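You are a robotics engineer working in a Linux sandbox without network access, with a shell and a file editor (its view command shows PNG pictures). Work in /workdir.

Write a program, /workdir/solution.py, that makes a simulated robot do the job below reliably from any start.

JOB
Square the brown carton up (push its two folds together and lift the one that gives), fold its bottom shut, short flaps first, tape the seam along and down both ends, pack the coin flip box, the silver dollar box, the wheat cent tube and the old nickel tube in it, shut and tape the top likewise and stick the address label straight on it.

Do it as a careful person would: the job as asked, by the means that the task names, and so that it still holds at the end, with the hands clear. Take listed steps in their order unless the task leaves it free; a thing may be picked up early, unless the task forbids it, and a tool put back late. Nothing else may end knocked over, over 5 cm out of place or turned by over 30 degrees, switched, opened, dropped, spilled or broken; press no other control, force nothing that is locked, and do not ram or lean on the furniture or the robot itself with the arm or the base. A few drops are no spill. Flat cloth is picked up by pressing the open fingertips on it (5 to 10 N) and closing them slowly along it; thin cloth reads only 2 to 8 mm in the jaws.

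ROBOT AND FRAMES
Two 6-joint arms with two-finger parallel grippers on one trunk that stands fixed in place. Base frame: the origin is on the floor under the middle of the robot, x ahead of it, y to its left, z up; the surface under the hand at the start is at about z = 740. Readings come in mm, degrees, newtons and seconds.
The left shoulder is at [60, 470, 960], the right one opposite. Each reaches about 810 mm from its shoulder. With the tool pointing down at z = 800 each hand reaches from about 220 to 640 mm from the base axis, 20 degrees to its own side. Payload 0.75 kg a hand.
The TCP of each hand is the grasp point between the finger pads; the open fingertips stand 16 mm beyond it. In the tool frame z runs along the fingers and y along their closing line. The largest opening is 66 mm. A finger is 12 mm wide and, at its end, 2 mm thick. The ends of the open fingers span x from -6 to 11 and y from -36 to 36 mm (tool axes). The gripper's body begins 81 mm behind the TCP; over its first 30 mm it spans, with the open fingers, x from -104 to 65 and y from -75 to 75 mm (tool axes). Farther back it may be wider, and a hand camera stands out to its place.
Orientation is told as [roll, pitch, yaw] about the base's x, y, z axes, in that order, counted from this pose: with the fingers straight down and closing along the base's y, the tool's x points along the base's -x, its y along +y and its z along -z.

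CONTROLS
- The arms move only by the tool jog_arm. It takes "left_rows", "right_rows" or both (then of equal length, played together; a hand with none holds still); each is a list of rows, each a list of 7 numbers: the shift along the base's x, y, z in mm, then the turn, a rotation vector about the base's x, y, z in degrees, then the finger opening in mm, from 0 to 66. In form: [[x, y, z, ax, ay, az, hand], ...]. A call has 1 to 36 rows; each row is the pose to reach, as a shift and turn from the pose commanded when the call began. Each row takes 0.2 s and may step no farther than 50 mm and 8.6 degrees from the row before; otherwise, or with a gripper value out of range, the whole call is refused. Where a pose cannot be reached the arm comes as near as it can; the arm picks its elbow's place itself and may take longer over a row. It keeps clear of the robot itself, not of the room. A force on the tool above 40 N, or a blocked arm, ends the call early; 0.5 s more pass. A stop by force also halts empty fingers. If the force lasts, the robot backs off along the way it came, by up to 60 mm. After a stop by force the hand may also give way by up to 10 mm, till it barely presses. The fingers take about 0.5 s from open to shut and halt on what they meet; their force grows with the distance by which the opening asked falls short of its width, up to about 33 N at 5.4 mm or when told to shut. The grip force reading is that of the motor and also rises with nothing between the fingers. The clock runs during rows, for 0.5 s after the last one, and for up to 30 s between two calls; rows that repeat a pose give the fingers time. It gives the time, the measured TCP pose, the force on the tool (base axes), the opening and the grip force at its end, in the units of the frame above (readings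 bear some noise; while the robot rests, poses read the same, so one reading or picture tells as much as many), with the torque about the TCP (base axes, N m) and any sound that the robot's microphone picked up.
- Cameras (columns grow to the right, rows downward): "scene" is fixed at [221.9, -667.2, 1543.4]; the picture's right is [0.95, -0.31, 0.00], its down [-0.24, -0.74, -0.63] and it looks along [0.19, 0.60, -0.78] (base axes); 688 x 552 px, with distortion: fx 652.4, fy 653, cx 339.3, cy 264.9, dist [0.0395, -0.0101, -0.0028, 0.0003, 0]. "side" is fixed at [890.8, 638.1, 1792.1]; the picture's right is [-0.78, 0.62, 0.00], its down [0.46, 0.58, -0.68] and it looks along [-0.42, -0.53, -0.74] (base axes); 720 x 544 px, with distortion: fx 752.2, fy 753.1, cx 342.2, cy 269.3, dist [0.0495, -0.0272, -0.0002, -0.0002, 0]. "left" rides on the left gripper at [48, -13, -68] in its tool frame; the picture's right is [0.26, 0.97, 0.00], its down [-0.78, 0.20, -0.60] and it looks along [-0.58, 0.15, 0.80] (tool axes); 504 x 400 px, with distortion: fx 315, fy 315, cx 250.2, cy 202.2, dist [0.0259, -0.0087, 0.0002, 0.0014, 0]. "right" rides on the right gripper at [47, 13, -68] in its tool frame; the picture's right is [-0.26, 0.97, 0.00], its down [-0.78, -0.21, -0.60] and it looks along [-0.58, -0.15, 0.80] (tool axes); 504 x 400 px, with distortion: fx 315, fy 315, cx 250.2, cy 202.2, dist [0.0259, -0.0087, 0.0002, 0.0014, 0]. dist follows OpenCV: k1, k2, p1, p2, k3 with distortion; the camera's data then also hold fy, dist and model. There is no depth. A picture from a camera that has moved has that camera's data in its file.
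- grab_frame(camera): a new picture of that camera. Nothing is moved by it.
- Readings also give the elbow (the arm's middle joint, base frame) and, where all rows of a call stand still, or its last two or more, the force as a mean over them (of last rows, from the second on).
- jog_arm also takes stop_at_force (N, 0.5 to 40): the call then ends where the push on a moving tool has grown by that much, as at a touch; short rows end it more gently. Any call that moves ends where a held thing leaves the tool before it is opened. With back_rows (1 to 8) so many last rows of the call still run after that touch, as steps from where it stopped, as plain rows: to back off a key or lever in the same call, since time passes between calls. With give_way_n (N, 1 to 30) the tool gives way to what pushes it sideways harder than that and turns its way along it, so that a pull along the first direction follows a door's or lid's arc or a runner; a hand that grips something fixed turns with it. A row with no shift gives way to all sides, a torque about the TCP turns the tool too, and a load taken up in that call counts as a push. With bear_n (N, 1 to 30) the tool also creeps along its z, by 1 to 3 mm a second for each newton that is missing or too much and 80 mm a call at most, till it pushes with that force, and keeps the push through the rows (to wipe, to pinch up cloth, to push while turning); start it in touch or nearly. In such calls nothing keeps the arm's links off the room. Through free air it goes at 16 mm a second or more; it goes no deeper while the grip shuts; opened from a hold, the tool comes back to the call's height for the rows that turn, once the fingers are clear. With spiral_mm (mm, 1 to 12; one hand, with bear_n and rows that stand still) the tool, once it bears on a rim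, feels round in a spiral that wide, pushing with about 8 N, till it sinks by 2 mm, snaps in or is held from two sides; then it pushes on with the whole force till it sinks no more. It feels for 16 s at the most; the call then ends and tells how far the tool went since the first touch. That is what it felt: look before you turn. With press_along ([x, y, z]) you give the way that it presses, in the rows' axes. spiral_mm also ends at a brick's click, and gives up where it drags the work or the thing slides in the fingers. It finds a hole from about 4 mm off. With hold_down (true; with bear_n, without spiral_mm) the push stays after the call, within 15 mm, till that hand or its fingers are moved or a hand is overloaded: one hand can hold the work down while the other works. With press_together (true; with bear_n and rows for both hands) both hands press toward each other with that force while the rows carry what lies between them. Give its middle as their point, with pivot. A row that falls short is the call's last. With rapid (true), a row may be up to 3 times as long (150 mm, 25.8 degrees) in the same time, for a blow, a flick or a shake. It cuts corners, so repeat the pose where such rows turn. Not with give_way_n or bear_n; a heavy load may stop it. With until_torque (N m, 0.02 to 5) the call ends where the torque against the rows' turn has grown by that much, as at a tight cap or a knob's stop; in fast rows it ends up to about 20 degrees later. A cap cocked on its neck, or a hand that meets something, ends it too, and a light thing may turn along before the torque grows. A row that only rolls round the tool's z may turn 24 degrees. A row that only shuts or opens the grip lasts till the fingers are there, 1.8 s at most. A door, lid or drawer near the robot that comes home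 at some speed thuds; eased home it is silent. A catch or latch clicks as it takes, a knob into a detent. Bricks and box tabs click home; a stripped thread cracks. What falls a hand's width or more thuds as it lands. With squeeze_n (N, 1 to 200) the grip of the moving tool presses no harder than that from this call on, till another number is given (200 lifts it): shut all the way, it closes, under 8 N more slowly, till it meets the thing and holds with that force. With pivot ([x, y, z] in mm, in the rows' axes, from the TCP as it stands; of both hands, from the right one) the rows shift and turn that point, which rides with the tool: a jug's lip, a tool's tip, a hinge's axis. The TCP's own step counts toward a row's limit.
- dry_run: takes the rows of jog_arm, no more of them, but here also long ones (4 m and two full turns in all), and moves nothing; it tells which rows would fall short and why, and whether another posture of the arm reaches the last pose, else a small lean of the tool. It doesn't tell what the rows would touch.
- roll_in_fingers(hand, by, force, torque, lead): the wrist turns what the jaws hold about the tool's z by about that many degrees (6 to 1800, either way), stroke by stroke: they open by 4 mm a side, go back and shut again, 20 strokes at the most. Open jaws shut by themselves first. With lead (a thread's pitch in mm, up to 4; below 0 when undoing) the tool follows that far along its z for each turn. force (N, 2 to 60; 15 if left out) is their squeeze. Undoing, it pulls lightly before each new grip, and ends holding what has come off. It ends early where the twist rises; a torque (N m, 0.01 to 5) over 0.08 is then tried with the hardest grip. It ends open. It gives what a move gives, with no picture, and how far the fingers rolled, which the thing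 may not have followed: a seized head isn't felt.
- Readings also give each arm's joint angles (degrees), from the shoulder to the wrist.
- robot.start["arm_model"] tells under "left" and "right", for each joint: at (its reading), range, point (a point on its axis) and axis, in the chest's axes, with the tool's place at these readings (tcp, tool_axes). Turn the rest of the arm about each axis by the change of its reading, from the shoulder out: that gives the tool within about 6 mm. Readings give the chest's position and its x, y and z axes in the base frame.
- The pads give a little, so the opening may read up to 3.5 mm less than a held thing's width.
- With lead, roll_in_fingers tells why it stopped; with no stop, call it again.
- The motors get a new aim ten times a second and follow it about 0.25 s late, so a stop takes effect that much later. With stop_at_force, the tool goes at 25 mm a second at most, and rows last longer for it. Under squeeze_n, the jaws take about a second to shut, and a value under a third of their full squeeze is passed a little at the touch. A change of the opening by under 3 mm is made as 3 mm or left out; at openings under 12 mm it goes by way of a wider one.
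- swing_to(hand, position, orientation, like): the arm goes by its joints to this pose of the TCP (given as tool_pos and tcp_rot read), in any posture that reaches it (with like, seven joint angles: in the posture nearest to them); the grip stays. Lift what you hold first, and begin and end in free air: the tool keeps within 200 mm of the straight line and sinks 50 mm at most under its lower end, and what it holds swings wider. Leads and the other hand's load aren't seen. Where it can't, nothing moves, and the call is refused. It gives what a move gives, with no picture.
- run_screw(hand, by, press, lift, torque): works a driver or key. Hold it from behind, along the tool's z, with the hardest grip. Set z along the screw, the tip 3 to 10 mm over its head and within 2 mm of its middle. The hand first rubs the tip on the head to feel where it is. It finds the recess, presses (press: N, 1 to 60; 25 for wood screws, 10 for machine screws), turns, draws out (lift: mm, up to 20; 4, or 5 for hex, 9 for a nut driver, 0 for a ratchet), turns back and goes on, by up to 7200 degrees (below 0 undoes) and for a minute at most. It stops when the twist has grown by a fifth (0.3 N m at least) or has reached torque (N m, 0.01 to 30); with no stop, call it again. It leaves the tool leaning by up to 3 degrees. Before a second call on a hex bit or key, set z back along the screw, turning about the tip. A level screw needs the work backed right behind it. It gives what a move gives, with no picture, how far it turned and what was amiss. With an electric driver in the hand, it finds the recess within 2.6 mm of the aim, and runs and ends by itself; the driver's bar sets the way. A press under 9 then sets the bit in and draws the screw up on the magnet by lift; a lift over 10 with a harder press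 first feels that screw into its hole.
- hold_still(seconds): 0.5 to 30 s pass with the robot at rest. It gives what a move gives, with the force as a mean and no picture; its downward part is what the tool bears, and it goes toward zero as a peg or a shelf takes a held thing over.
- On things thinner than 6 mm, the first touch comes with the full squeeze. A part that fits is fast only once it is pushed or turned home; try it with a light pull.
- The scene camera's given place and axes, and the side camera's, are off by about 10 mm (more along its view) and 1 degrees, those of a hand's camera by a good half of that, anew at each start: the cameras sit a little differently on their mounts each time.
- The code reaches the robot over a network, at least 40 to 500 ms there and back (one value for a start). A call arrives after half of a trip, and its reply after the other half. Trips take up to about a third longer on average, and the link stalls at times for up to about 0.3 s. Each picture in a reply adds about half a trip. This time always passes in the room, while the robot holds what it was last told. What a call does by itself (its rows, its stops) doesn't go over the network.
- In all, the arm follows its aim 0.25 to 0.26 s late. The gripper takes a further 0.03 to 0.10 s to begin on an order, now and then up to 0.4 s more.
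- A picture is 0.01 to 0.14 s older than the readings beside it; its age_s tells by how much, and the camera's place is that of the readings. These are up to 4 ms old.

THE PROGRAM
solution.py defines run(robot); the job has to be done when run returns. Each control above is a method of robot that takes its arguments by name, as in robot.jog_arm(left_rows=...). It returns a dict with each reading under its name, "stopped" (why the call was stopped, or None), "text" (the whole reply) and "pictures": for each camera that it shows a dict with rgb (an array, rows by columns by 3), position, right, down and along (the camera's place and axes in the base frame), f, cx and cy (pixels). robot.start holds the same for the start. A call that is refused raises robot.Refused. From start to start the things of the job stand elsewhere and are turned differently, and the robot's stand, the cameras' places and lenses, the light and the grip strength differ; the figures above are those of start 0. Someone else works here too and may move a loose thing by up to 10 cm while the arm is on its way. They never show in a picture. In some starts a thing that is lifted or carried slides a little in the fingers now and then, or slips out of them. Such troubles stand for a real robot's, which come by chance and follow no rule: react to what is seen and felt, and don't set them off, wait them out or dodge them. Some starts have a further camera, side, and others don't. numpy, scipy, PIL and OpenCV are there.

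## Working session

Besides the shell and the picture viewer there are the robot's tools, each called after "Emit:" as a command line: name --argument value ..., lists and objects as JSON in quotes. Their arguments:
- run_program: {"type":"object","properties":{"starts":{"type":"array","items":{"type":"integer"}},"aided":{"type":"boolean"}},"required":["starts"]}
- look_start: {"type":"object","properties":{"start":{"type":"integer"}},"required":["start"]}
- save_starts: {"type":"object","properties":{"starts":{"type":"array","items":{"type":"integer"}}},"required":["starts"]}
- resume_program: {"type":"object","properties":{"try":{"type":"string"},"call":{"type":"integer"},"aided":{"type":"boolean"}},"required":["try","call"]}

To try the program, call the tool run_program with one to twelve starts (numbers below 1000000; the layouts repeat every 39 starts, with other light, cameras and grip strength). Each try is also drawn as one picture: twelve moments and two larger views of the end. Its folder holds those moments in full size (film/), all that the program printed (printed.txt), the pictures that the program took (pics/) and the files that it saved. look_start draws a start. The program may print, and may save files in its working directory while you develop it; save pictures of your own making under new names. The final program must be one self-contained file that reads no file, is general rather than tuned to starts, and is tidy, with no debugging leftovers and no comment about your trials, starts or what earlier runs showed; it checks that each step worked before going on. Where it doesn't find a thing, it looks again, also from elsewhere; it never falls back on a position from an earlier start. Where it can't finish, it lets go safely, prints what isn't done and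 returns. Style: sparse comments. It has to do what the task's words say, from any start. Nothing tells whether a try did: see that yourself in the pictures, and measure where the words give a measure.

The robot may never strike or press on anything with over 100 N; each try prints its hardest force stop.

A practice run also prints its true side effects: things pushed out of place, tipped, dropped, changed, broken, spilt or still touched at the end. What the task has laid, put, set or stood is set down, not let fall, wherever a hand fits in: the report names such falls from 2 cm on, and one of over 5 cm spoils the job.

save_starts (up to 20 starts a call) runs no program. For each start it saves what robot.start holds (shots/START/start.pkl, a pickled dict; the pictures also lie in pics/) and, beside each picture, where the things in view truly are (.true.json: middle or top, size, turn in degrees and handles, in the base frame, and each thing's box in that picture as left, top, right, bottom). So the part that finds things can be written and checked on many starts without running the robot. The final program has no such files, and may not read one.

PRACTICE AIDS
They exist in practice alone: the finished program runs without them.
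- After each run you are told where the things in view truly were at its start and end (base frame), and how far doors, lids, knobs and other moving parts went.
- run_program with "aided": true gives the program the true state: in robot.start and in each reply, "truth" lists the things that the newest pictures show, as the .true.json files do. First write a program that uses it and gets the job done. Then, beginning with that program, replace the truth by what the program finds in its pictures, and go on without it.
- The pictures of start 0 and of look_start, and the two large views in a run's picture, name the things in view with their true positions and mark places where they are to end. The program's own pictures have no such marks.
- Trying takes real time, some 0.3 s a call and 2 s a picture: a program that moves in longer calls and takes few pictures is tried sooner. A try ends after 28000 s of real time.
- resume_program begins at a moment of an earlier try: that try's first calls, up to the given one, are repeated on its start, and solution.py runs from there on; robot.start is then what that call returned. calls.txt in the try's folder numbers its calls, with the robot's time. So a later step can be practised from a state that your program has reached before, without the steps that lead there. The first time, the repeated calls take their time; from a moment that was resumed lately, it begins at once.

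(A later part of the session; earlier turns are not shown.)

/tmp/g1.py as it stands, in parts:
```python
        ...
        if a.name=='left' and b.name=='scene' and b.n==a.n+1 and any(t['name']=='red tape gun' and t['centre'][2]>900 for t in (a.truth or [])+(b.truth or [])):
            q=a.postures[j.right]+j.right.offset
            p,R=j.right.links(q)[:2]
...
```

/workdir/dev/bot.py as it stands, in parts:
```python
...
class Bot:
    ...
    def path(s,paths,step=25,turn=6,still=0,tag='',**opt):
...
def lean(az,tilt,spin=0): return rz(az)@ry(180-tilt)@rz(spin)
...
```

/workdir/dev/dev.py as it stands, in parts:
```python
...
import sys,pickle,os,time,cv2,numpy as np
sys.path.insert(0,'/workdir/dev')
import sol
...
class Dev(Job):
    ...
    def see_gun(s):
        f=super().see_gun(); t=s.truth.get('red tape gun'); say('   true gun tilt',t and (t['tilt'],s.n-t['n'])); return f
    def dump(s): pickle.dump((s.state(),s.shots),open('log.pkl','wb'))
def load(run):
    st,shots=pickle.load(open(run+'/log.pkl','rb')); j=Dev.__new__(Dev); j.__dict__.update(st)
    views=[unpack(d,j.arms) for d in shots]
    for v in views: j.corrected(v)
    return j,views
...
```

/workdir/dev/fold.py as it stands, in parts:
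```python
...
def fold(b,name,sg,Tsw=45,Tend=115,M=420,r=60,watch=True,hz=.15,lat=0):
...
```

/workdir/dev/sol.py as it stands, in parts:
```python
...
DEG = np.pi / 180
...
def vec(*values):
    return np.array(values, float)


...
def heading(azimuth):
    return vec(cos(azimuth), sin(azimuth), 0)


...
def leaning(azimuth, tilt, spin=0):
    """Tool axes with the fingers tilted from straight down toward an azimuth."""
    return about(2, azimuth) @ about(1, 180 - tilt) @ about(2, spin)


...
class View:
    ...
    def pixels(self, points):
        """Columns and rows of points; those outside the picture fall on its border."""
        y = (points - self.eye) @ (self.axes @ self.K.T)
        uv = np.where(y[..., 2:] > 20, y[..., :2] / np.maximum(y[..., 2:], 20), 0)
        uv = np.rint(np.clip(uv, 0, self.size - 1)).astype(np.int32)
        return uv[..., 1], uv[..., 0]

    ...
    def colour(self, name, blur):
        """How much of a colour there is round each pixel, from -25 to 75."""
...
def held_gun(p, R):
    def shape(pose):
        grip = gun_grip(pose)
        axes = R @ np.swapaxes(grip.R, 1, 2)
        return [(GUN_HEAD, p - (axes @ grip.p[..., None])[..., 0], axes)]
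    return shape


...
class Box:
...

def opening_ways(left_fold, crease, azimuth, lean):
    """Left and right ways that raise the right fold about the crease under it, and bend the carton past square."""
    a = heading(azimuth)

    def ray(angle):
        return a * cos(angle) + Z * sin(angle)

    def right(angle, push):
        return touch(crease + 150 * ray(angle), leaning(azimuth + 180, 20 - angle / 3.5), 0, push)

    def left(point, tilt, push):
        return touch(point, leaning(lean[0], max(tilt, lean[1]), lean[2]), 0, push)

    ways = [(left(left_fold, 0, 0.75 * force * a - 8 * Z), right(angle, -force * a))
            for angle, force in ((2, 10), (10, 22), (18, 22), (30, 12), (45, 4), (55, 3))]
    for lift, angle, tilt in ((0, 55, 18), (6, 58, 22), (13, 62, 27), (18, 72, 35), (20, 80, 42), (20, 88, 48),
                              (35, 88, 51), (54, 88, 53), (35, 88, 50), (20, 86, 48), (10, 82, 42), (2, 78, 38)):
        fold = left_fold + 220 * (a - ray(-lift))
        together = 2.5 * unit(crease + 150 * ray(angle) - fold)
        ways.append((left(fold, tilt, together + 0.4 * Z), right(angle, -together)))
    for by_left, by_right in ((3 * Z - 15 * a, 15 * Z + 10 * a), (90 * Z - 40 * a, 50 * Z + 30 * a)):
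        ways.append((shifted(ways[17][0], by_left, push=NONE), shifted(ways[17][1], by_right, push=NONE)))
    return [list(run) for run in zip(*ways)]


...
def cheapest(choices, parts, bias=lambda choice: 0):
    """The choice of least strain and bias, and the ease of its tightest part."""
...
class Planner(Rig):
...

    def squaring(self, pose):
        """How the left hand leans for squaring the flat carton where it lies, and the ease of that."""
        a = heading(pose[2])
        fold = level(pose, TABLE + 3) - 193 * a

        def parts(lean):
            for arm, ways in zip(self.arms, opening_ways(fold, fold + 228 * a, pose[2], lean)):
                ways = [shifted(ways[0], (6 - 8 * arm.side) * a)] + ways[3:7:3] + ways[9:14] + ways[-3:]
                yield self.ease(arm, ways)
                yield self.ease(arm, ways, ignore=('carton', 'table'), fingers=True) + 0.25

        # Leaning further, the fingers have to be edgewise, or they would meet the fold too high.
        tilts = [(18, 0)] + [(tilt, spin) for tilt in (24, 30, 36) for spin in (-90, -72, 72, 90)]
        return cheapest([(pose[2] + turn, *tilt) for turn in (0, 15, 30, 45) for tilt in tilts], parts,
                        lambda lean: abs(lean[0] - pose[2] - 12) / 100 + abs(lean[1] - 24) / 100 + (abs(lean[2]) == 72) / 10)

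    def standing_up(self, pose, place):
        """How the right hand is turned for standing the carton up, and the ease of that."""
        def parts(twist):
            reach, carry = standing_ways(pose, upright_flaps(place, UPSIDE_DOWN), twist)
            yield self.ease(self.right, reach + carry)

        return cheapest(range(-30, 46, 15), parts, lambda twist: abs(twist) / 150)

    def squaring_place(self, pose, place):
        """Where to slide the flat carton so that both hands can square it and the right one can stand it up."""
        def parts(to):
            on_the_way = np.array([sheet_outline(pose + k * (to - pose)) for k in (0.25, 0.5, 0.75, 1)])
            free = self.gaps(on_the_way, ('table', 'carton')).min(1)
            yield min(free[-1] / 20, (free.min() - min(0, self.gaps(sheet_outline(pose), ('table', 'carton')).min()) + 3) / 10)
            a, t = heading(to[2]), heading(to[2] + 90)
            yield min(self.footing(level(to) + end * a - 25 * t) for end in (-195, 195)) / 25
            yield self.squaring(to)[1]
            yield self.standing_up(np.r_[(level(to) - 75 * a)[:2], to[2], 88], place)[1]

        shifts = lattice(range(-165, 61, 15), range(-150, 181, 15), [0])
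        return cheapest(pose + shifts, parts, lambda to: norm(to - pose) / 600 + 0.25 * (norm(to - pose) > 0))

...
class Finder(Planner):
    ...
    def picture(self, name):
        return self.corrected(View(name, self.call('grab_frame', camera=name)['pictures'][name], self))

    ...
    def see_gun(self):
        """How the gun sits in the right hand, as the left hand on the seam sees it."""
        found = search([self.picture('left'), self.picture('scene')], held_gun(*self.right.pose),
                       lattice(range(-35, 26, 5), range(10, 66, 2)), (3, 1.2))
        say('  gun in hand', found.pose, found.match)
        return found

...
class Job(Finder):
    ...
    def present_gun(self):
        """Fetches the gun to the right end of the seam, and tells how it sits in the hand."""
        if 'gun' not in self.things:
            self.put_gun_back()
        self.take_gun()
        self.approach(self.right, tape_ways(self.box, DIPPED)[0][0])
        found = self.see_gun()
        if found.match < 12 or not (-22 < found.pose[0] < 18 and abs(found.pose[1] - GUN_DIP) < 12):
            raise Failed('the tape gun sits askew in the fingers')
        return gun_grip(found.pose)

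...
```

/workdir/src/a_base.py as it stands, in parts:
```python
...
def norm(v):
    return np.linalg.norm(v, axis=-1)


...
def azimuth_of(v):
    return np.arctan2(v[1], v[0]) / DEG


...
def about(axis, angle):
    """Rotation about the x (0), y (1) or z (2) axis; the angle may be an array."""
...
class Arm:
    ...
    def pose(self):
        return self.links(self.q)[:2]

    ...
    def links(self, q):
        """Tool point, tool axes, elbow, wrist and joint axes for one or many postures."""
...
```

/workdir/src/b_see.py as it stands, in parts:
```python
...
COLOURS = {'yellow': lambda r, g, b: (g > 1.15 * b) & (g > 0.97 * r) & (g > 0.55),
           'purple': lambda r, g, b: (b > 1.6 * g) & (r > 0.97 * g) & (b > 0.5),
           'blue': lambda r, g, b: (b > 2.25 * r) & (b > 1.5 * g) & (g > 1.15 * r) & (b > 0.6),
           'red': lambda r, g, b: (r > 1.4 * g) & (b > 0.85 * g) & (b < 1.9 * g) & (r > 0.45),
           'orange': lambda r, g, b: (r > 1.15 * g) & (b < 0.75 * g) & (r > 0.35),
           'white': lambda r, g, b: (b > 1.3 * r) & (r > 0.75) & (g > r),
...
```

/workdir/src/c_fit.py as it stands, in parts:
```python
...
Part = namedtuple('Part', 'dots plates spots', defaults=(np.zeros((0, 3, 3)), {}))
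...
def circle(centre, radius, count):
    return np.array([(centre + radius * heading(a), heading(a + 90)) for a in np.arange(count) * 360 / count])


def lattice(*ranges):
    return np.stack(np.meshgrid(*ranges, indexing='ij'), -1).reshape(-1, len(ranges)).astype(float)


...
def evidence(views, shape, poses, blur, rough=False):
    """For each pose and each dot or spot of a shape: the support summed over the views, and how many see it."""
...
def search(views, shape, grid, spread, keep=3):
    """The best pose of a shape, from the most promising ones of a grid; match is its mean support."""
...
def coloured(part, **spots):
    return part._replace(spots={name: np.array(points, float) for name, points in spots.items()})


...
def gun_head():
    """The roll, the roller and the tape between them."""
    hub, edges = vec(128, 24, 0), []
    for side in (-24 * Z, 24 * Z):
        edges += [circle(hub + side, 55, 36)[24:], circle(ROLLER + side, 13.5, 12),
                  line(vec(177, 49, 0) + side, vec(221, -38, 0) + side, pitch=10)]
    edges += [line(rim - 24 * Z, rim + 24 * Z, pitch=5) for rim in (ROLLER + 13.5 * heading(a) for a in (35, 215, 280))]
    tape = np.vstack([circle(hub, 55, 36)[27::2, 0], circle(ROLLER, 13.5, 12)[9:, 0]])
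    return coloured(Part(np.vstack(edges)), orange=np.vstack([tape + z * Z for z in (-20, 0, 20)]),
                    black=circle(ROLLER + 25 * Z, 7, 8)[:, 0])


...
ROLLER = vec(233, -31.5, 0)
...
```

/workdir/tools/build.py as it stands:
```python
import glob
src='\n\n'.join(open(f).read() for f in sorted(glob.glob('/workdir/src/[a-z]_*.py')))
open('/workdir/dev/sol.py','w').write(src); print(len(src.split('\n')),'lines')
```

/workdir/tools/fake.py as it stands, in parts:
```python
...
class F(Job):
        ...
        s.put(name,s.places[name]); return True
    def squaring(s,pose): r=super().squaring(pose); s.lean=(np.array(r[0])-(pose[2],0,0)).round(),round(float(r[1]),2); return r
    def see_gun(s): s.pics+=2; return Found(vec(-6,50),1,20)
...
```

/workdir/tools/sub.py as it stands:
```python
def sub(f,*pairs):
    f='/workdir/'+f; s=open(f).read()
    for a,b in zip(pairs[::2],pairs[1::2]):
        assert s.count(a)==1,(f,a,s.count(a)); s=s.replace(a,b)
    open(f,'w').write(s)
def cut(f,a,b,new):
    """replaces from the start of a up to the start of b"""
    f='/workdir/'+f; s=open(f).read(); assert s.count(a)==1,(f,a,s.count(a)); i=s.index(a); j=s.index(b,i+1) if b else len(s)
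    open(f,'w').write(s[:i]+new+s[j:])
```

```bash
cd /workdir && sed -n 1,90p src/b_see.py
```

```text
# ---------------------------------------------------------------- cameras

class View:
    """An undistorted picture, where it was taken from, and where the arms were."""

    BINS = 12

    def __init__(self, name, picture, rig):
        self.name = name
        self.K = np.array([[picture['f'], 0, picture['cx']], [0, picture.get('fy', picture['f']), picture['cy']], [0, 0, 1]])
        self.rgb = cv2.undistort(np.ascontiguousarray(picture['rgb']), self.K, vec(*picture.get('dist', [0] * 5)))
        self.size = vec(*self.rgb.shape[1::-1])
        self.arm = next((arm for arm in rig.arms if arm.name == name), None)
        self.postures = {arm: (arm.read, arm.opening) for arm in rig.arms}
        u, _, v = np.linalg.svd(np.stack([picture[k] for k in ('right', 'down', 'along')], 1))
        self.base = self.arm.read_pose if self.arm else (vec(*picture['position']), np.eye(3))
        self.mount = (picture['position'] - self.base[0]) @ self.base[1], self.base[1].T @ u @ v
        self.eye, self.axes = self.placed(np.zeros(12))
        self.wood = vec(190, 145, 100)
        self.cache = {}

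    def placed(self, fix):
        """The camera's pose, given six joint offsets and the shift and turn of its mount."""
        p, R = self.arm.links(self.postures[self.arm][0] + fix[:6])[:2] if self.arm else self.base
        return p + R @ (self.mount[0] + fix[6:9]), R @ turned(fix[9:]) @ self.mount[1]

    def pixels(self, points):
        """Columns and rows of points; those outside the picture fall on its border."""
        y = (points - self.eye) @ (self.axes @ self.K.T)
        uv = np.where(y[..., 2:] > 20, y[..., :2] / np.maximum(y[..., 2:], 20), 0)
        uv = np.rint(np.clip(uv, 0, self.size - 1)).astype(np.int32)
        return uv[..., 1], uv[..., 0]

    @property
    def clear(self):
        """Pixels that no arm covers."""
        if 'clear' not in self.cache:
            mask = np.zeros(self.rgb.shape[:2], np.uint8)
            mask[6:-6, 6:-6] = 1
            for arm, (read, opening) in self.postures.items():
                if arm is self.arm:
                    p, R = arm.links(read + arm.offset)[:2]
                    for s in (-1, 1):
                        corners = [(x, s * (opening / 2 + y), z) for xs, ys, z in FINGER_OUTLINE for x in xs for y in ys]
                        y = (p + np.array(corners) @ R.T - self.eye) @ (self.axes @ self.K.T)
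                        cv2.fillConvexPoly(mask, cv2.convexHull((y[:, :2] / np.maximum(y[:, 2:], 3)).astype(np.int32)), 0)
                    continue
                centres, radii = arm.balls(read + arm.offset, opening, loaded=False)
                for y, r in zip((centres - self.eye) @ (self.axes @ self.K.T), radii):
                    if y[2] > r:
                        cv2.circle(mask, (y[:2] / y[2]).astype(int).tolist(), int(r * self.K[0, 0] / y[2]), 0, -1)
            self.cache['clear'] = cv2.erode(mask, np.ones((5, 5)))
        return self.cache['clear']

    def edges(self, blur):
        """How much more clearly than usual an edge runs through each pixel, in each of BINS directions."""
        if blur not in self.cache:
            if blur:
                maps = [cv2.GaussianBlur(m.astype(np.float32), (0, 0), blur) * blur ** 0.5 for m in self.edges(0)]
            else:
                image = cv2.GaussianBlur(np.log(self.rgb + np.float32(20)), (0, 0), 0.9) @ CONTRASTS
                gx, gy = (cv2.Sobel(image, cv2.CV_32F, 1 - i, i, scale=1 / 8) for i in (0, 1))
                xx, xy, yy = (gx * gx).sum(2), (gx * gy).sum(2), (gy * gy).sum(2)
                normals = [(float(sin(a)), float(cos(a))) for a in np.arange(self.BINS) * 180 / self.BINS]
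                across = [np.sqrt(np.maximum(s * s * xx - 2 * s * c * xy + c * c * yy, 0)) for s, c in normals]
                grain, maps = np.median(across[0]), []
                for i, e in enumerate(across):
                    sharp = np.maximum(e - 1.5 * across[i - self.BINS // 2] - 0.6 * cv2.GaussianBlur(e, (0, 0), 3)
                                       - 0.5 * grain, 0)
                    sharp = 100 * sharp / (sharp + 0.008)
                    maps.append((sharp - cv2.blur(sharp, (25, 25)) - 2) * self.clear)
            self.cache[blur] = np.clip(np.rint(maps), -127, 127).astype(np.int8)
        return self.cache[blur]

    def colour(self, name, blur):
        """How much of a colour there is round each pixel, from -25 to 75."""
        if (name, blur) not in self.cache:
            smooth = cv2.GaussianBlur(self.rgb, (0, 0), 0.8) / self.wood.astype(np.float32)
            mask = (COLOURS[name](*np.moveaxis(smooth, 2, 0)) * np.float32(100) - 25) * self.clear
            self.cache[name, blur] = cv2.GaussianBlur(mask, (0, 0), blur + 0.5).astype(np.int8)
        return self.cache[name, blur]


FINGER_OUTLINE = (((-7, 9), (-1, 3), 17), ((-13, 15), (-1, 9), -10), ((-31, 33), (-1, 23), -50))
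CONTRASTS = np.array([[.33, 1, .5], [.34, -1, .5], [.33, 0, -1]], np.float32)
# Red, green and blue are taken relative to those of the table.
COLOURS = {'yellow': lambda r, g, b: (g > 1.15 * b) & (g > 0.97 * r) & (g > 0.55),
           'purple': lambda r, g, b: (b > 1.6 * g) & (r > 0.97 * g) & (b > 0.5),
           'blue': lambda r, g, b: (b > 2.25 * r) & (b > 1.5 * g) & (g > 1.15 * r) & (b > 0.6),
           'red': lambda r, g, b: (r > 1.4 * g) & (b > 0.85 * g) & (b < 1.9 * g) & (r > 0.45),
```

```bash
cd /workdir && sed -i 's/q=a.postures\[j.right\]+/q=a.postures[j.right][0]+/' /tmp/g1.py && python3 /tmp/g1.py
```

```text
088_start41 245 [24.9 44.2] 21.707317 handle in tool [-32.8  -2.  -34.7] centre [ 34.7 -18.9  31. ]
088_start41 269 [25.1 42.4] 21.295082 handle in tool [-32.2  -1.5 -35. ] centre [ 34.6 -18.7  30.8]
088_start41 293 [22.6 43.7] 22.390244 handle in tool [-30.3  -2.1 -32.9] centre [ 36.6 -18.5  32. ]
088_start41 317 [23.4 43.9] 22.325203 handle in tool [-30.6  -1.6 -33.9] centre [ 35.9 -18.8  32.2]
088_start41 341 [23.4 43.7] 21.609756 handle in tool [-31.   -1.6 -34.1] centre [ 36.5 -18.5  31.5]
088_start41 365 [23.4 43. ] 22.528456 handle in tool [-31.6  -1.7 -31.6] centre [ 36.2 -18.8  31.8]
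088_start44 280 [27.7 44.2] 10.315789 handle in tool [-37.3  -3.7 -32.4] centre [ 28.9 -19.9  33.6]
088_start44 304 [28.6 48.5] 10.908695 handle in tool [-31.9  -2.8 -39.7] centre [ 27.4 -19.8  33.6]
088_start44 328 [-4.8 48.4] 8.068826 handle in tool [-31.4  -3.4 -39.8] centre [ 27.2 -20.   32.9]
088_start44 352 [31.5 44.2] 10.256039 handle in tool [-40.4  -3.5 -34.6] centre [ 26.1 -19.9  31. ]
088_start44 376 [30.5 49.3] 10.288794 handle in tool [-33.   -3.3 -39.7] centre [ 24.8 -19.6  34. ]
088_start44 400 [31.3 44. ] 10.235577 handle in tool [-40.   -2.9 -34.2] centre [ 26.5 -20.3  31.7]
085_start7 214 [-9.3 47.9] 13.345971 handle in tool [-12.8  -2.4 -48.5] centre [ 44.8 -19.3  24.7]
085_start7 223 [15.1 56.8] 14.792308 handle in tool [-17.9  -5.4 -37.2] centre [ 42.5 -15.9  34.8]
```

View /workdir/v/a.jpg

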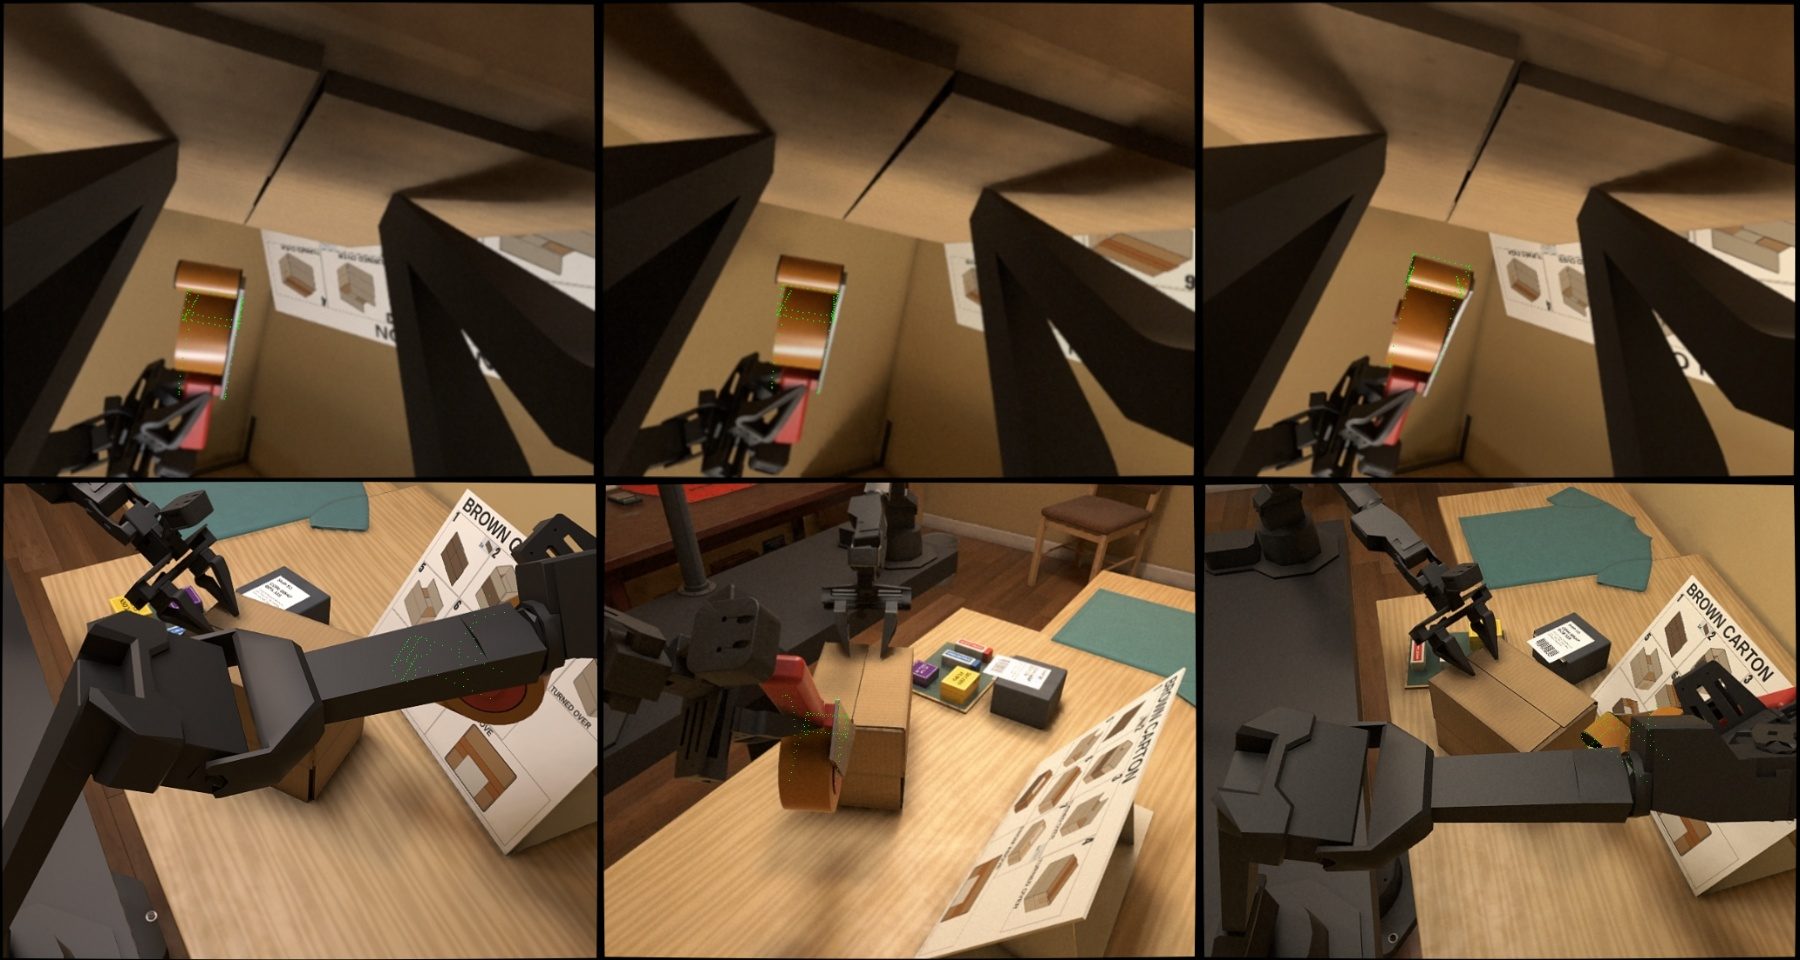

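```bash
cd /workdir && sed -n 1,125p src/c_fit.py; sed -n 86,98p src/b_see.py
```

```text
# ---------------------------------------------------------------- shapes

# Dots are points on edges with the edge's direction, plates a corner and two sides, spots points by colour.
Part = namedtuple('Part', 'dots plates spots', defaults=(np.zeros((0, 3, 3)), {}))


def line(*corners, pitch=12):
    dots = []
    for a, b in zip(np.array(corners, float), corners[1:]):
        n = max(2, round(norm(b - a) / pitch))
        dots += [(a + (k + 0.5) / n * (b - a), unit(b - a)) for k in range(n)]
    return np.array(dots)


def outline(x, y, z, pitch=12):
    return line(*[(x[i], y[j], z) for i, j in ((0, 0), (1, 0), (1, 1), (0, 1), (0, 0))], pitch=pitch)


def circle(centre, radius, count):
    return np.array([(centre + radius * heading(a), heading(a + 90)) for a in np.arange(count) * 360 / count])


def lattice(*ranges):
    return np.stack(np.meshgrid(*ranges, indexing='ij'), -1).reshape(-1, len(ranges)).astype(float)


def cuboid(x, y, z, pitch=10):
    low, high = np.transpose([x, y, z]).astype(float)
    sides = np.diag(high - low)
    plates = [(corner, s * sides[i - 1], s * sides[i - 2]) for i in range(3) for corner, s in ((low, 1), (high, -1))]
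    uprights = [line((a, b, z[0]), (a, b, z[1]), pitch=pitch) for a in x for b in y]
    return Part(np.vstack([outline(x, y, h, pitch) for h in z] + uprights), np.array(plates))


def lying(part, height=TABLE):
    """The shape of a part that rests on something; its pose is x, y, azimuth and, if given, height."""
    return lambda pose: [(part, np.c_[pose[:, :2], pose[:, 3] if pose.shape[1] > 3 else np.full(len(pose), height)],
                          about(2, pose[:, 2]))]


def evidence(views, shape, poses, blur, rough=False):
    """For each pose and each dot or spot of a shape: the support summed over the views, and how many see it."""
    points, ways, plates, colours = [], [], [], []
    for part, p, R in shape(poses):
        dots = part.dots[::4 if rough else 1]
        turn = np.swapaxes(R, 1, 2)
        points.append(p[:, None] + dots[:, 0] @ turn)
        ways.append(dots[:, 1] @ turn)
        plates.append(part.plates @ turn[:, None] + vec(1, 0, 0)[:, None] * p[:, None, None])
        colours += [(name, p[:, None] + spots @ turn) for name, spots in part.spots.items()]
    points = np.concatenate(points + [spots for _, spots in colours], 1, dtype=np.float32)
    ways, plates = np.concatenate(ways, 1, dtype=np.float32), np.concatenate(plates, 1, dtype=np.float32)
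    opaque = plates.shape[1] and not rough
    if opaque:
        normal = unit(np.cross(plates[:, :, 1], plates[:, :, 2]))
        gauge = np.concatenate([plates[:, :, 1:] / norm(plates[:, :, 1:])[..., None] ** 2, normal[:, :, None]], 2)
        origin = (gauge @ plates[:, :, 0, :, None])
        a, b, h = np.moveaxis(gauge @ np.swapaxes(points, 1, 2)[:, None] - origin, 2, 0)
    support, seen = np.zeros((2,) + points.shape[:2], np.float32)
    n = ways.shape[1]
    for view in views:
        rows, columns = view.pixels(points)
        shown = view.clear[rows, columns]
        if not shown.any():
            continue
        if opaque:
            ea, eb, eh = np.moveaxis(gauge @ view.eye.astype(np.float32)[:, None] - origin, 2, 0)
            t = h / (h - eh + 1e-6)
            shown = shown * ~((t > 0) & (t < 1) & (abs(h) > 2.2) & (abs(a + t * (ea - a) - 0.5) < 0.51)
                              & (abs(b + t * (eb - b) - 0.5) < 0.51)).any(1)
        d = ways @ (view.axes @ view.K.T).astype(np.float32)
        angle = np.arctan2(d[..., 1] - rows[:, :n] * d[..., 2], d[..., 0] - columns[:, :n] * d[..., 2])
        bins = np.rint(angle * View.BINS / np.pi).astype(int) % View.BINS
        values, first = [view.edges(blur)[bins, rows[:, :n], columns[:, :n]]], n
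        for name, spots in colours:
            span = slice(first, first + spots.shape[1])
            values.append(view.colour(name, blur)[rows[:, span], columns[:, span]])
            first = span.stop
        support += np.hstack(values) * shown
        seen += shown
    return support, seen


def scores(views, shape, poses, blur, rough=False):
    chunks = np.array_split(poses, len(poses) // (4000 if rough else 150) + 1)
    return np.concatenate([evidence(views, shape, chunk, blur, rough)[0].sum(1) for chunk in chunks])


def refine(views, shape, pose, spread, blurs=(4, 2, 2, 1, 1, 1, 1)):
    """Climbs to the pose near the given one that the views support best."""
    chance = np.random.default_rng(0)
    mean = pose
    for i, blur in enumerate(blurs):
        steps = chance.normal(size=(120, len(pose))) * (chance.random((120, len(pose))) < 0.6)
        tried = np.vstack([pose, mean, pose + steps * spread * 0.65 ** i])
        score = scores(views, shape, tried, blur)
        order = np.argsort(-score)
        pose, mean = tried[order[0]], tried[order[:6]].mean(0)
    return pose, score.max()


Found = namedtuple('Found', 'pose score match')


def search(views, shape, grid, spread, keep=3):
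    """The best pose of a shape, from the most promising ones of a grid; match is its mean support."""
    score, found = scores(views, shape, grid, 4, rough=True), []
    for _ in range(keep):
        seed = grid[score.argmax()]
        found.append(refine(views, shape, seed, vec(*spread)))
        score[(abs(grid - seed) <= 3 * vec(*spread)).all(1)] = -np.inf
    pose, total = max(found, key=lambda f: f[1])
    support, seen = evidence(views, shape, pose[None], 1)
    return Found(pose, total, support.sum() / max(seen.sum(), seen.size / 2))


def coloured(part, **spots):
    return part._replace(spots={name: np.array(points, float) for name, points in spots.items()})


def flat_carton():
    def at(u, v):
        return u, v, min(12.5, 12.5 + (u + 35) * 0.035)
    edges = [line(at(-185, v), at(-35, v), at(185, v)) for v in (-123, -48, 48, 123)]
    edges += [line(at(u, -123), at(u, 123)) for u in (-184, 184)]
# Red, green and blue are taken relative to those of the table.
COLOURS = {'yellow': lambda r, g, b: (g > 1.15 * b) & (g > 0.97 * r) & (g > 0.55),
           'purple': lambda r, g, b: (b > 1.6 * g) & (r > 0.97 * g) & (b > 0.5),
           'blue': lambda r, g, b: (b > 2.25 * r) & (b > 1.5 * g) & (g > 1.15 * r) & (b > 0.6),
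           'red': lambda r, g, b: (r > 1.4 * g) & (b > 0.85 * g) & (b < 1.9 * g) & (r > 0.45),
           'orange': lambda r, g, b: (r > 1.15 * g) & (b < 0.75 * g) & (r > 0.35),
           'white': lambda r, g, b: (b > 1.3 * r) & (r > 0.75) & (g > r),
           'green': lambda r, g, b: (g > 1.15 * r) & (b < 1.35 * g) & (g < 0.95),
           'black': lambda r, g, b: (r < 0.55) & (g < 0.65)}


def feature_tracks(views):
    """Points seen in three or more views, as arrays of view, point and ray."""
```

```bash
cd /workdir && cat > /tmp/g2.py <<'E'
import sys,glob; sys.path.insert(0,'/workdir/dev')
import os; os.chdir('/tmp')
from dev import *
cases=[]
for run in sorted(glob.glob('/workdir/runs/0[78]*')):
    try: j,V=load(run)
    except Exception as e: continue
    k=0
    for a,b in zip(V,V[1:]):
        if a.name=='left' and b.name=='scene' and b.n==a.n+1 and 20<a.postures[j.right][1]<24:
            q=a.postures[j.right][0]+j.right.offset
            p,R=j.right.links(q)[:2]
            t=[t for t in (a.truth or [])+(b.truth or []) if t['name']=='red tape gun']
            if not t or a.postures[j.left][1]>55: continue
            t=t[0]
            d=(vec(*t['centre'])-vec(*t['handles'][0]))@R; h=(vec(*t['handles'][0])-p)@R
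            k+=1
            if k>3: continue
            cases.append((run[14:],a,b,p,R,np.arctan2(d[2],d[0])/DEG,h))
            print(run[14:],a.n,'dip %.1f'%cases[-1][5],h,d)
pickle.dump(cases,open('/tmp/guncases.pkl','wb'))
ims=[]
for run,a,b,p,R,dip,h in cases:
    part,o,ax=held_gun(p,R)(vec(-5,dip-2)[None])[0]
    r,c=a.pixels(o[0]+ax[0]@vec(190,0,0))
    im=a.rgb.copy(); m=a.colour('orange',0)>25
    im2=im.copy(); im2[m]=(0,0,255)
    for y,x in zip(*a.pixels(o[0]+part.dots[:,0]@ax[0].T)): im2[y,x]=(0,255,0)
    f=lambda im:cv2.resize(cv2.getRectSubPix(im,(90,130),(float(c),float(r))),None,fx=1.7,fy=1.7)
    x=np.hstack([f(im),f(im2)]); cv2.putText(x,run,(2,12),0,.45,(255,255,255),1); ims.append(x)
while len(ims)%6: ims.append(0*ims[0])
cv2.imwrite('/workdir/v/a.jpg',np.vstack([np.hstack(ims[i:i+6]) for i in range(0,len(ims),6)])[...,::-1])
E
python3 /tmp/g2.py
```

```text
078_start0 492 dip 5.2 [-59.9   1.2   0.1] [ 92.9 -18.6   8.5]
078_start0 497 dip 5.4 [-59.9   1.4  -0.5] [ 92.9 -18.5   8.9]
078_start0 502 dip 5.7 [-59.4   0.7  -1.5] [ 93.3 -18.4   9.4]
079_start0 492 dip 4.3 [-60.7   0.9   2.2] [ 92.9 -18.5   6.9]
080_start0 483 dip 41.8 [-44.1   1.2 -13.4] [ 69.9 -17.1  62.4]
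080_start0 515 dip 2.6 [-59.5   0.9   2.8] [ 93.5 -18.    4.2]
082_start4 259 dip 47.7 [-29.2  -2.  -27.5] [ 63.2 -15.8  69.4]
082_start4 287 dip 44.8 [-30.4  -1.6 -26. ] [ 66.  -16.4  65.6]
082_start4 332 dip 33.4 [-40.   -1.9 -19.4] [ 77.4 -16.5  51. ]
085_start12 300 dip 49.7 [-27.5   0.1 -35. ] [ 60.5 -16.1  71.4]
085_start12 309 dip 49.3 [-24.9  -3.8 -41.9] [ 61.8 -10.5  71.9]
085_start7 214 dip 51.8 [-12.8  -2.4 -48.5] [ 57.7 -16.9  73.2]
085_start7 223 dip 50.0 [-17.9  -5.4 -37.2] [ 60.4 -10.5  72. ]
088_start41 245 dip 44.2 [-32.8  -2.  -34.7] [ 67.5 -17.   65.6]
088_start41 269 dip 44.6 [-32.2  -1.5 -35. ] [ 66.8 -17.3  65.8]
088_start41 293 dip 44.1 [-30.3  -2.1 -32.9] [ 66.9 -16.4  65. ]
088_start44 280 dip 44.9 [-37.3  -3.7 -32.4] [ 66.2 -16.2  65.9]
088_start44 304 dip 51.0 [-31.9  -2.8 -39.7] [ 59.3 -17.   73.2]
088_start44 328 dip 51.1 [-31.4  -3.4 -39.8] [ 58.6 -16.6  72.7]
```

View /workdir/v/a.jpg

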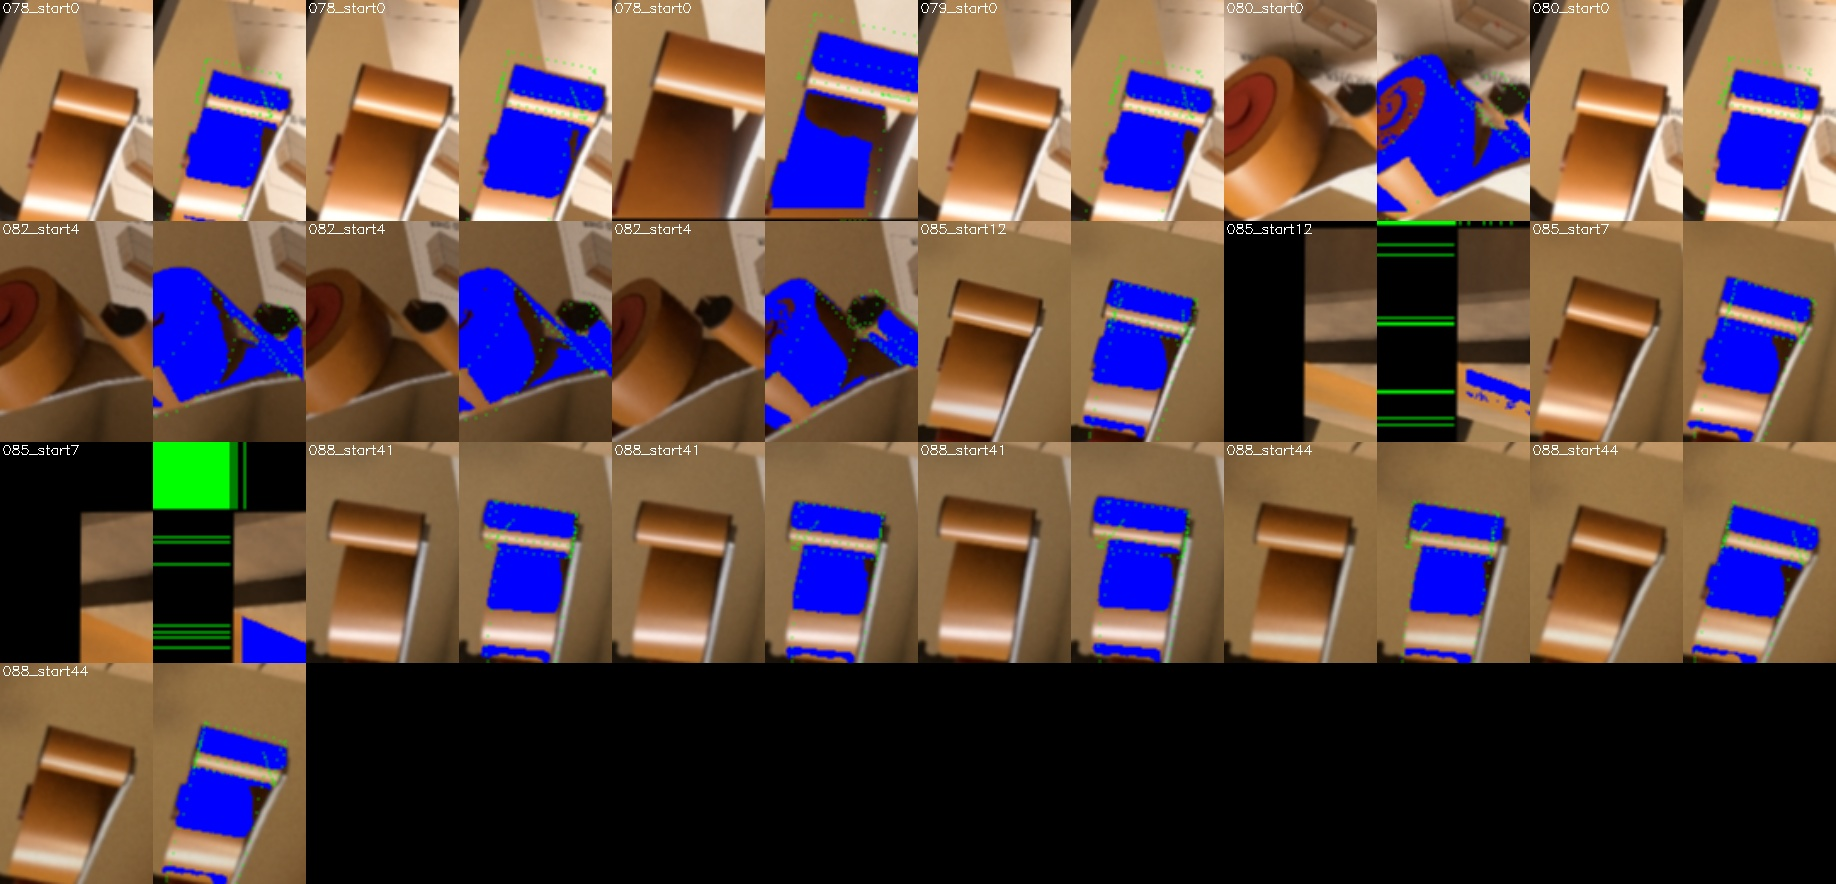

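```bash
cd /workdir && python3 - <<'E'
import sys; sys.path.insert(0,'tools')
from sub import sub,cut
sub('src/c_fit.py',"""    tape = np.vstack([circle(hub, 55, 36)[27::2, 0], circle(ROLLER, 13.5, 12)[9:, 0]])
    return coloured(Part(np.vstack(edges)), orange=np.vstack([tape + z * Z for z in (-20, 0, 20)]),
                    black=circle(ROLLER + 25 * Z, 7, 8)[:, 0])""","""    tape = ROLLER + lattice(range(-52, 11, 4), [0], (-20, -7, 7, 20)) @ about(2, 35).T
    beside = ROLLER + np.vstack([lattice((17, 21, 25), [0], range(-21, 22, 6)),
                                 lattice(range(-12, 13, 4), [0], (-32, -28, 28, 32))]) @ about(2, 35).T
    return coloured(Part(np.vstack(edges)), orange=tape, plain=beside)""")
sub('src/b_see.py',"""           'white': lambda""","""           'plain': lambda r, g, b: ~COLOURS['orange'](r, g, b),
           'white': lambda""")
E
python3 tools/build.py; cat > /tmp/g3.py <<'E'
import sys,glob; sys.path.insert(0,'/workdir/dev')
import os; os.chdir('/tmp')
from dev import *
ims=[]
for run,a,b,p,R,dip,h in pickle.load(open('/tmp/guncases.pkl','rb')):
    a.cache={}
    f=search([a],held_gun(p,R),lattice(range(-35, 26, 5), range(-6, 66, 2)), (3, 1.2))
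    part,o,ax=held_gun(p,R)(f.pose[None])[0]
    print(run,a.n,'dip %.1f'%dip,'slide %.0f'%(norm(h)-53),f.pose,'m%.0f'%f.match,'view %.0f'%azimuth_of((a.eye-o[0]-ax[0]@ROLLER)@ax[0]), [round(evidence([a],held_gun(p,R),(f.pose+d)[None],1)[0].sum()/f.score,2) for d in ((30,0),(-30,0),(0,10),(0,-10))])
    r,c=a.pixels(o[0]+ax[0]@vec(190,0,0))
    im=a.rgb.copy()
    for y,x in zip(*a.pixels(o[0]+part.dots[:,0]@ax[0].T)): im[y,x]=(0,255,0)
    for y,x in zip(*a.pixels(o[0]+part.spots['plain']@ax[0].T)): im[y,x]=(0,255,255)
    for y,x in zip(*a.pixels(o[0]+part.spots['orange']@ax[0].T)): im[y,x]=(0,0,255)
    x=cv2.resize(cv2.getRectSubPix(im,(90,130),(float(c),float(r))),None,fx=2,fy=2); cv2.putText(x,run,(2,12),0,.45,(255,255,255),1); ims.append(x)
while len(ims)%10: ims.append(0*ims[0])
cv2.imwrite('/workdir/v/a.jpg',np.vstack([np.hstack(ims[i:i+10]) for i in range(0,len(ims),10)])[...,::-1])
E
python3 /tmp/g3.py | sed 's/np.float32//g'
```

```text
2297 lines
078_start0 492 dip 5.2 slide 7 [0.1 4.9] m41 view -54 [(0.7), (0.68), (0.45), (0.33)]
078_start0 497 dip 5.4 slide 7 [-0.   4.8] m41 view -54 [(0.65), (0.7), (0.41), (0.32)]
078_start0 502 dip 5.7 slide 6 [2.8 5.3] m39 view -65 [(0.73), (0.63), (0.47), (0.34)]
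079_start0 492 dip 4.3 slide 8 [0.5 4.4] m40 view -53 [(0.62), (0.7), (0.44), (0.33)]
080_start0 483 dip 41.8 slide -7 [ 4.5 24.6] m32 view -57 [(0.17), (0.65), (0.69), (0.68)]
080_start0 515 dip 2.6 slide 7 [0.2 3.1] m37 view -53 [(0.68), (0.69), (0.4), (0.41)]
082_start4 259 dip 47.7 slide -13 [11.4 16.7] m36 view -53 [(0.52), (0.75), (0.78), (0.55)]
082_start4 287 dip 44.8 slide -13 [ 8.4 15.6] m37 view -53 [(0.49), (0.72), (0.68), (0.54)]
082_start4 332 dip 33.4 slide -8 [ 8.6 11.7] m33 view -52 [(0.55), (0.68), (0.56), (0.43)]
085_start12 300 dip 49.7 slide -8 [-9.4 46.4] m38 view -52 [(0.59), (0.72), (0.38), (0.38)]
085_start12 309 dip 49.3 slide -4 [-25.   61.2] m0 view 143 [(0.0), (-0.65), (0.0), (0.0)]
085_start7 214 dip 51.8 slide -3 [-9.3 48.1] m38 view -53 [(0.62), (0.69), (0.39), (0.42)]
085_start7 223 dip 50.0 slide -11 [-35.  -6.] m0 view 170 [(nan), (nan), (nan), (nan)]
088_start41 245 dip 44.2 slide -5 [-8.4 41.5] m37 view -52 [(0.63), (0.62), (0.44), (0.18)]
088_start41 269 dip 44.6 slide -5 [-9.1 42. ] m37 view -52 [(0.67), (0.66), (0.44), (0.19)]
088_start41 293 dip 44.1 slide -8 [-10.9  41.2] m37 view -53 [(0.65), (0.6), (0.43), (0.18)]
088_start44 280 dip 44.9 slide -3 [-7.1 44. ] m36 view -52 [(0.69), (0.72), (0.41), (0.27)]
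088_start44 304 dip 51.0 slide -2 [-6.5 48.6] m38 view -52 [(0.6), (0.68), (0.41), (0.36)]
088_start44 328 dip 51.1 slide -2 [-4.8 48.4] m38 view -52 [(0.6), (0.72), (0.4), (0.38)]/tmp/g3.py:9: RuntimeWarning: invalid value encountered in scalar divide
  print(run,a.n,'dip %.1f'%dip,'slide %.0f'%(norm(h)-53),f.pose,'m%.0f'%f.match,'view %.0f'%azimuth_of((a.eye-o[0]-ax[0]@ROLLER)@ax[0]), [round(evidence([a],held_gun(p,R),(f.pose+d)[None],1)[0].sum()/f.score,2) for d in ((30,0),(-30,0),(0,10),(0,-10))])
```

View /workdir/v/a.jpg

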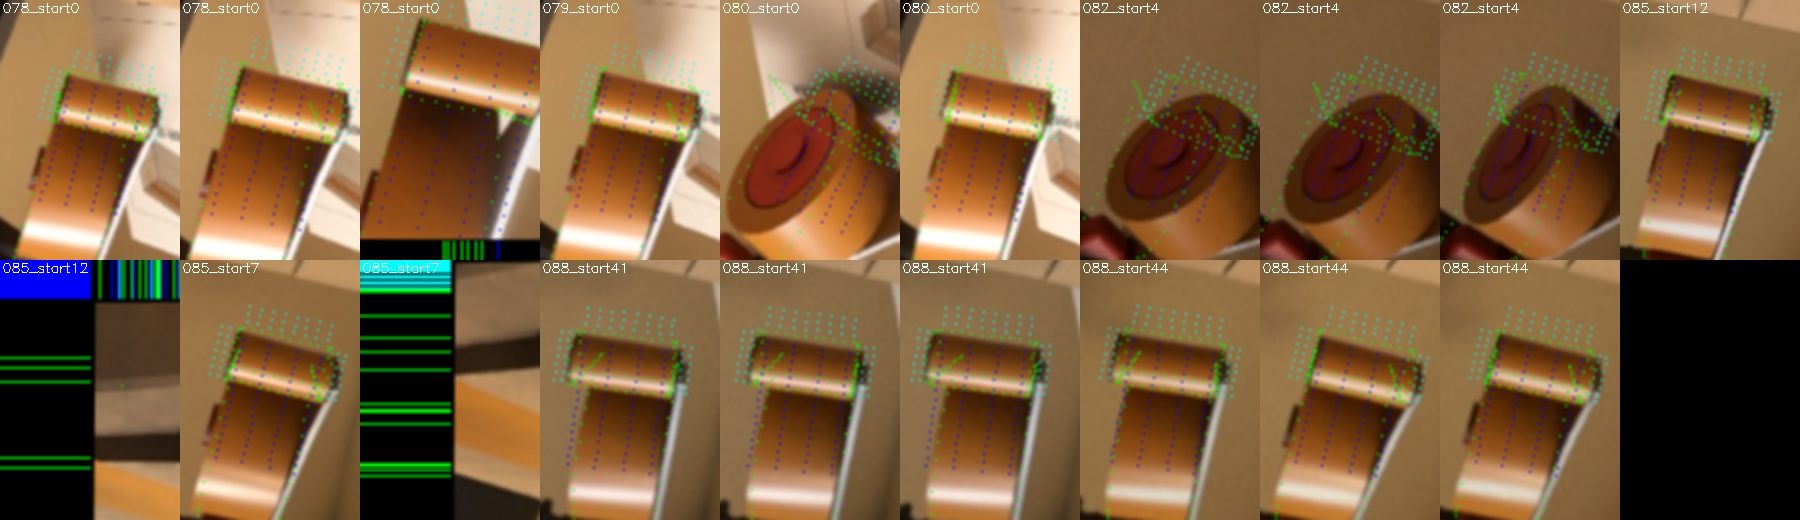

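```bash
cd /workdir && cp -r src /tmp/src_bak4 && python3 - <<'E'
import sys; sys.path.insert(0,'tools')
from sub import sub,cut
sub('src/f_job.py',"search([self.picture('left'), self.picture('scene')], held_gun(*self.right.pose),\n                       lattice(range(-35, 26, 5), range(10, 66, 2)), (3, 1.2))","search([self.picture('left')], held_gun(*self.right.pose), lattice(range(-35, 26, 5), range(10, 76, 2)), (3, 1.2))")
sub('src/g_job.py',"if found.match < 12 or not (-22 < found.pose[0] < 18 and","if found.match < 22 or not (-25 < found.pose[0] < 12 and")
sub('src/d_ways.py','''def opening_ways(left_fold''','''def fold_leans(azimuth):
    """Leans of the left hand on the table that bring a corner of its fingertips level with the middle of the fold."""
    def misfit(lean):
        corners = lattice((-6, 6), (-2, 2), [0]) @ leaning(*lean).T
        return abs(corners[np.argmax(corners @ heading(azimuth)), 2] - corners[:, 2].min() - 3.6)

    leans = [min(((azimuth + turn, tilt, side * spin) for spin in range(1, 100, 3)), key=misfit)
             for turn in (0, 15, 30, 45) for tilt in (18, 24, 30, 36) for side in (-1, 1)]
    return [lean for lean in leans if misfit(lean) < 0.4]


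def opening_ways(left_fold''')
cut('src/e_plan.py',"        # Leaning further, the fingers","    def standing_up","""        return cheapest(fold_leans(pose[2]), parts, lambda lean: abs(lean[0] - pose[2] - 12) / 100 + lean[1] / 100)

""")
sub('src/e_plan.py',"""        return cheapest(fold_leans(pose[2]), parts,""","""        return cheapest(leans or fold_leans(pose[2]), parts,""")
sub('src/e_plan.py',"def squaring(self, pose):","def squaring(self, pose, leans=None):")
sub('src/e_plan.py',"yield self.squaring(to)[1]","yield self.squaring(to, leans)[1]")
sub('src/e_plan.py',"        shifts = lattice(range(-165, 61, 15), range(-150, 181, 15), [0])","        leans, shifts = fold_leans(pose[2]), lattice(range(-165, 61, 15), range(-150, 181, 15), [0])")
E
sed -i 's/def squaring(s,pose): r=super().squaring(pose);/def squaring(s,pose,leans=None): r=super().squaring(pose,leans);/' tools/fake.py
python3 tools/build.py; cd /tmp; python3 - <<'E'
import sys; sys.path.insert(0,'/workdir/dev')
from sol import *
import time; t=time.time(); print(fold_leans(0)); print(time.time()-t)
E
sed -n '/def squaring(/,/def standing_up/p' /workdir/src/e_plan.py; grep -n "" /workdir/runs/088_start44/calls.txt | sed -n 58,78p | cut -c1-150
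```

```text
2304 lines
[(0, 18, -40), (0, 18, 40), (0, 24, -64), (0, 24, 64), (0, 30, -73), (0, 30, 73), (0, 36, -79), (0, 36, 79), (15, 18, -40), (15, 18, 13), (15, 24, -64), (15, 24, 64), (15, 30, -70), (15, 30, 73), (15, 36, 79), (30, 18, -40), (30, 18, 13), (30, 24, 64), (30, 30, 73), (30, 36, 79), (45, 18, -40), (45, 18, 13), (45, 24, 64), (45, 30, 73), (45, 36, 79)]
0.0682682991027832
    def squaring(self, pose, leans=None):
        """How the left hand leans for squaring the flat carton where it lies, and the ease of that."""
        a = heading(pose[2])
        fold = level(pose, TABLE + 3) - 193 * a

        def parts(lean):
            for arm, ways in zip(self.arms, opening_ways(fold, fold + 228 * a, pose[2], lean)):
                ways = [shifted(ways[0], (6 - 8 * arm.side) * a)] + ways[3:7:3] + ways[9:14] + ways[-3:]
                yield self.ease(arm, ways)
                yield self.ease(arm, ways, ignore=('carton', 'table'), fingers=True) + 0.25

        return cheapest(leans or fold_leans(pose[2]), parts, lambda lean: abs(lean[0] - pose[2] - 12) / 100 + lean[1] / 100)

    def standing_up(self, pose, place):
58:58 135.5 s grab_frame
59:59 135.6 s grab_frame
60:60 135.8 s grab_frame
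61:61 142.0 s jog_arm
62:62 143.4 s jog_arm
63:63 147.8 s jog_arm
64:64 149.2 s jog_arm
65:65 149.3 s grab_frame
66:66 149.5 s grab_frame
67:67 149.7 s grab_frame
68:68 149.8 s grab_frame
69:69 152.8 s jog_arm
70:70 154.0 s jog_arm
71:71 155.4 s jog_arm
72:72 157.8 s jog_arm
73:73 163.1 s jog_arm
74:74 167.4 s jog_arm
75:75 169.3 s jog_arm
76:76 170.9 s jog_arm
77:77 171.7 s swing_to
78:78 173.2 s jog_arm
```

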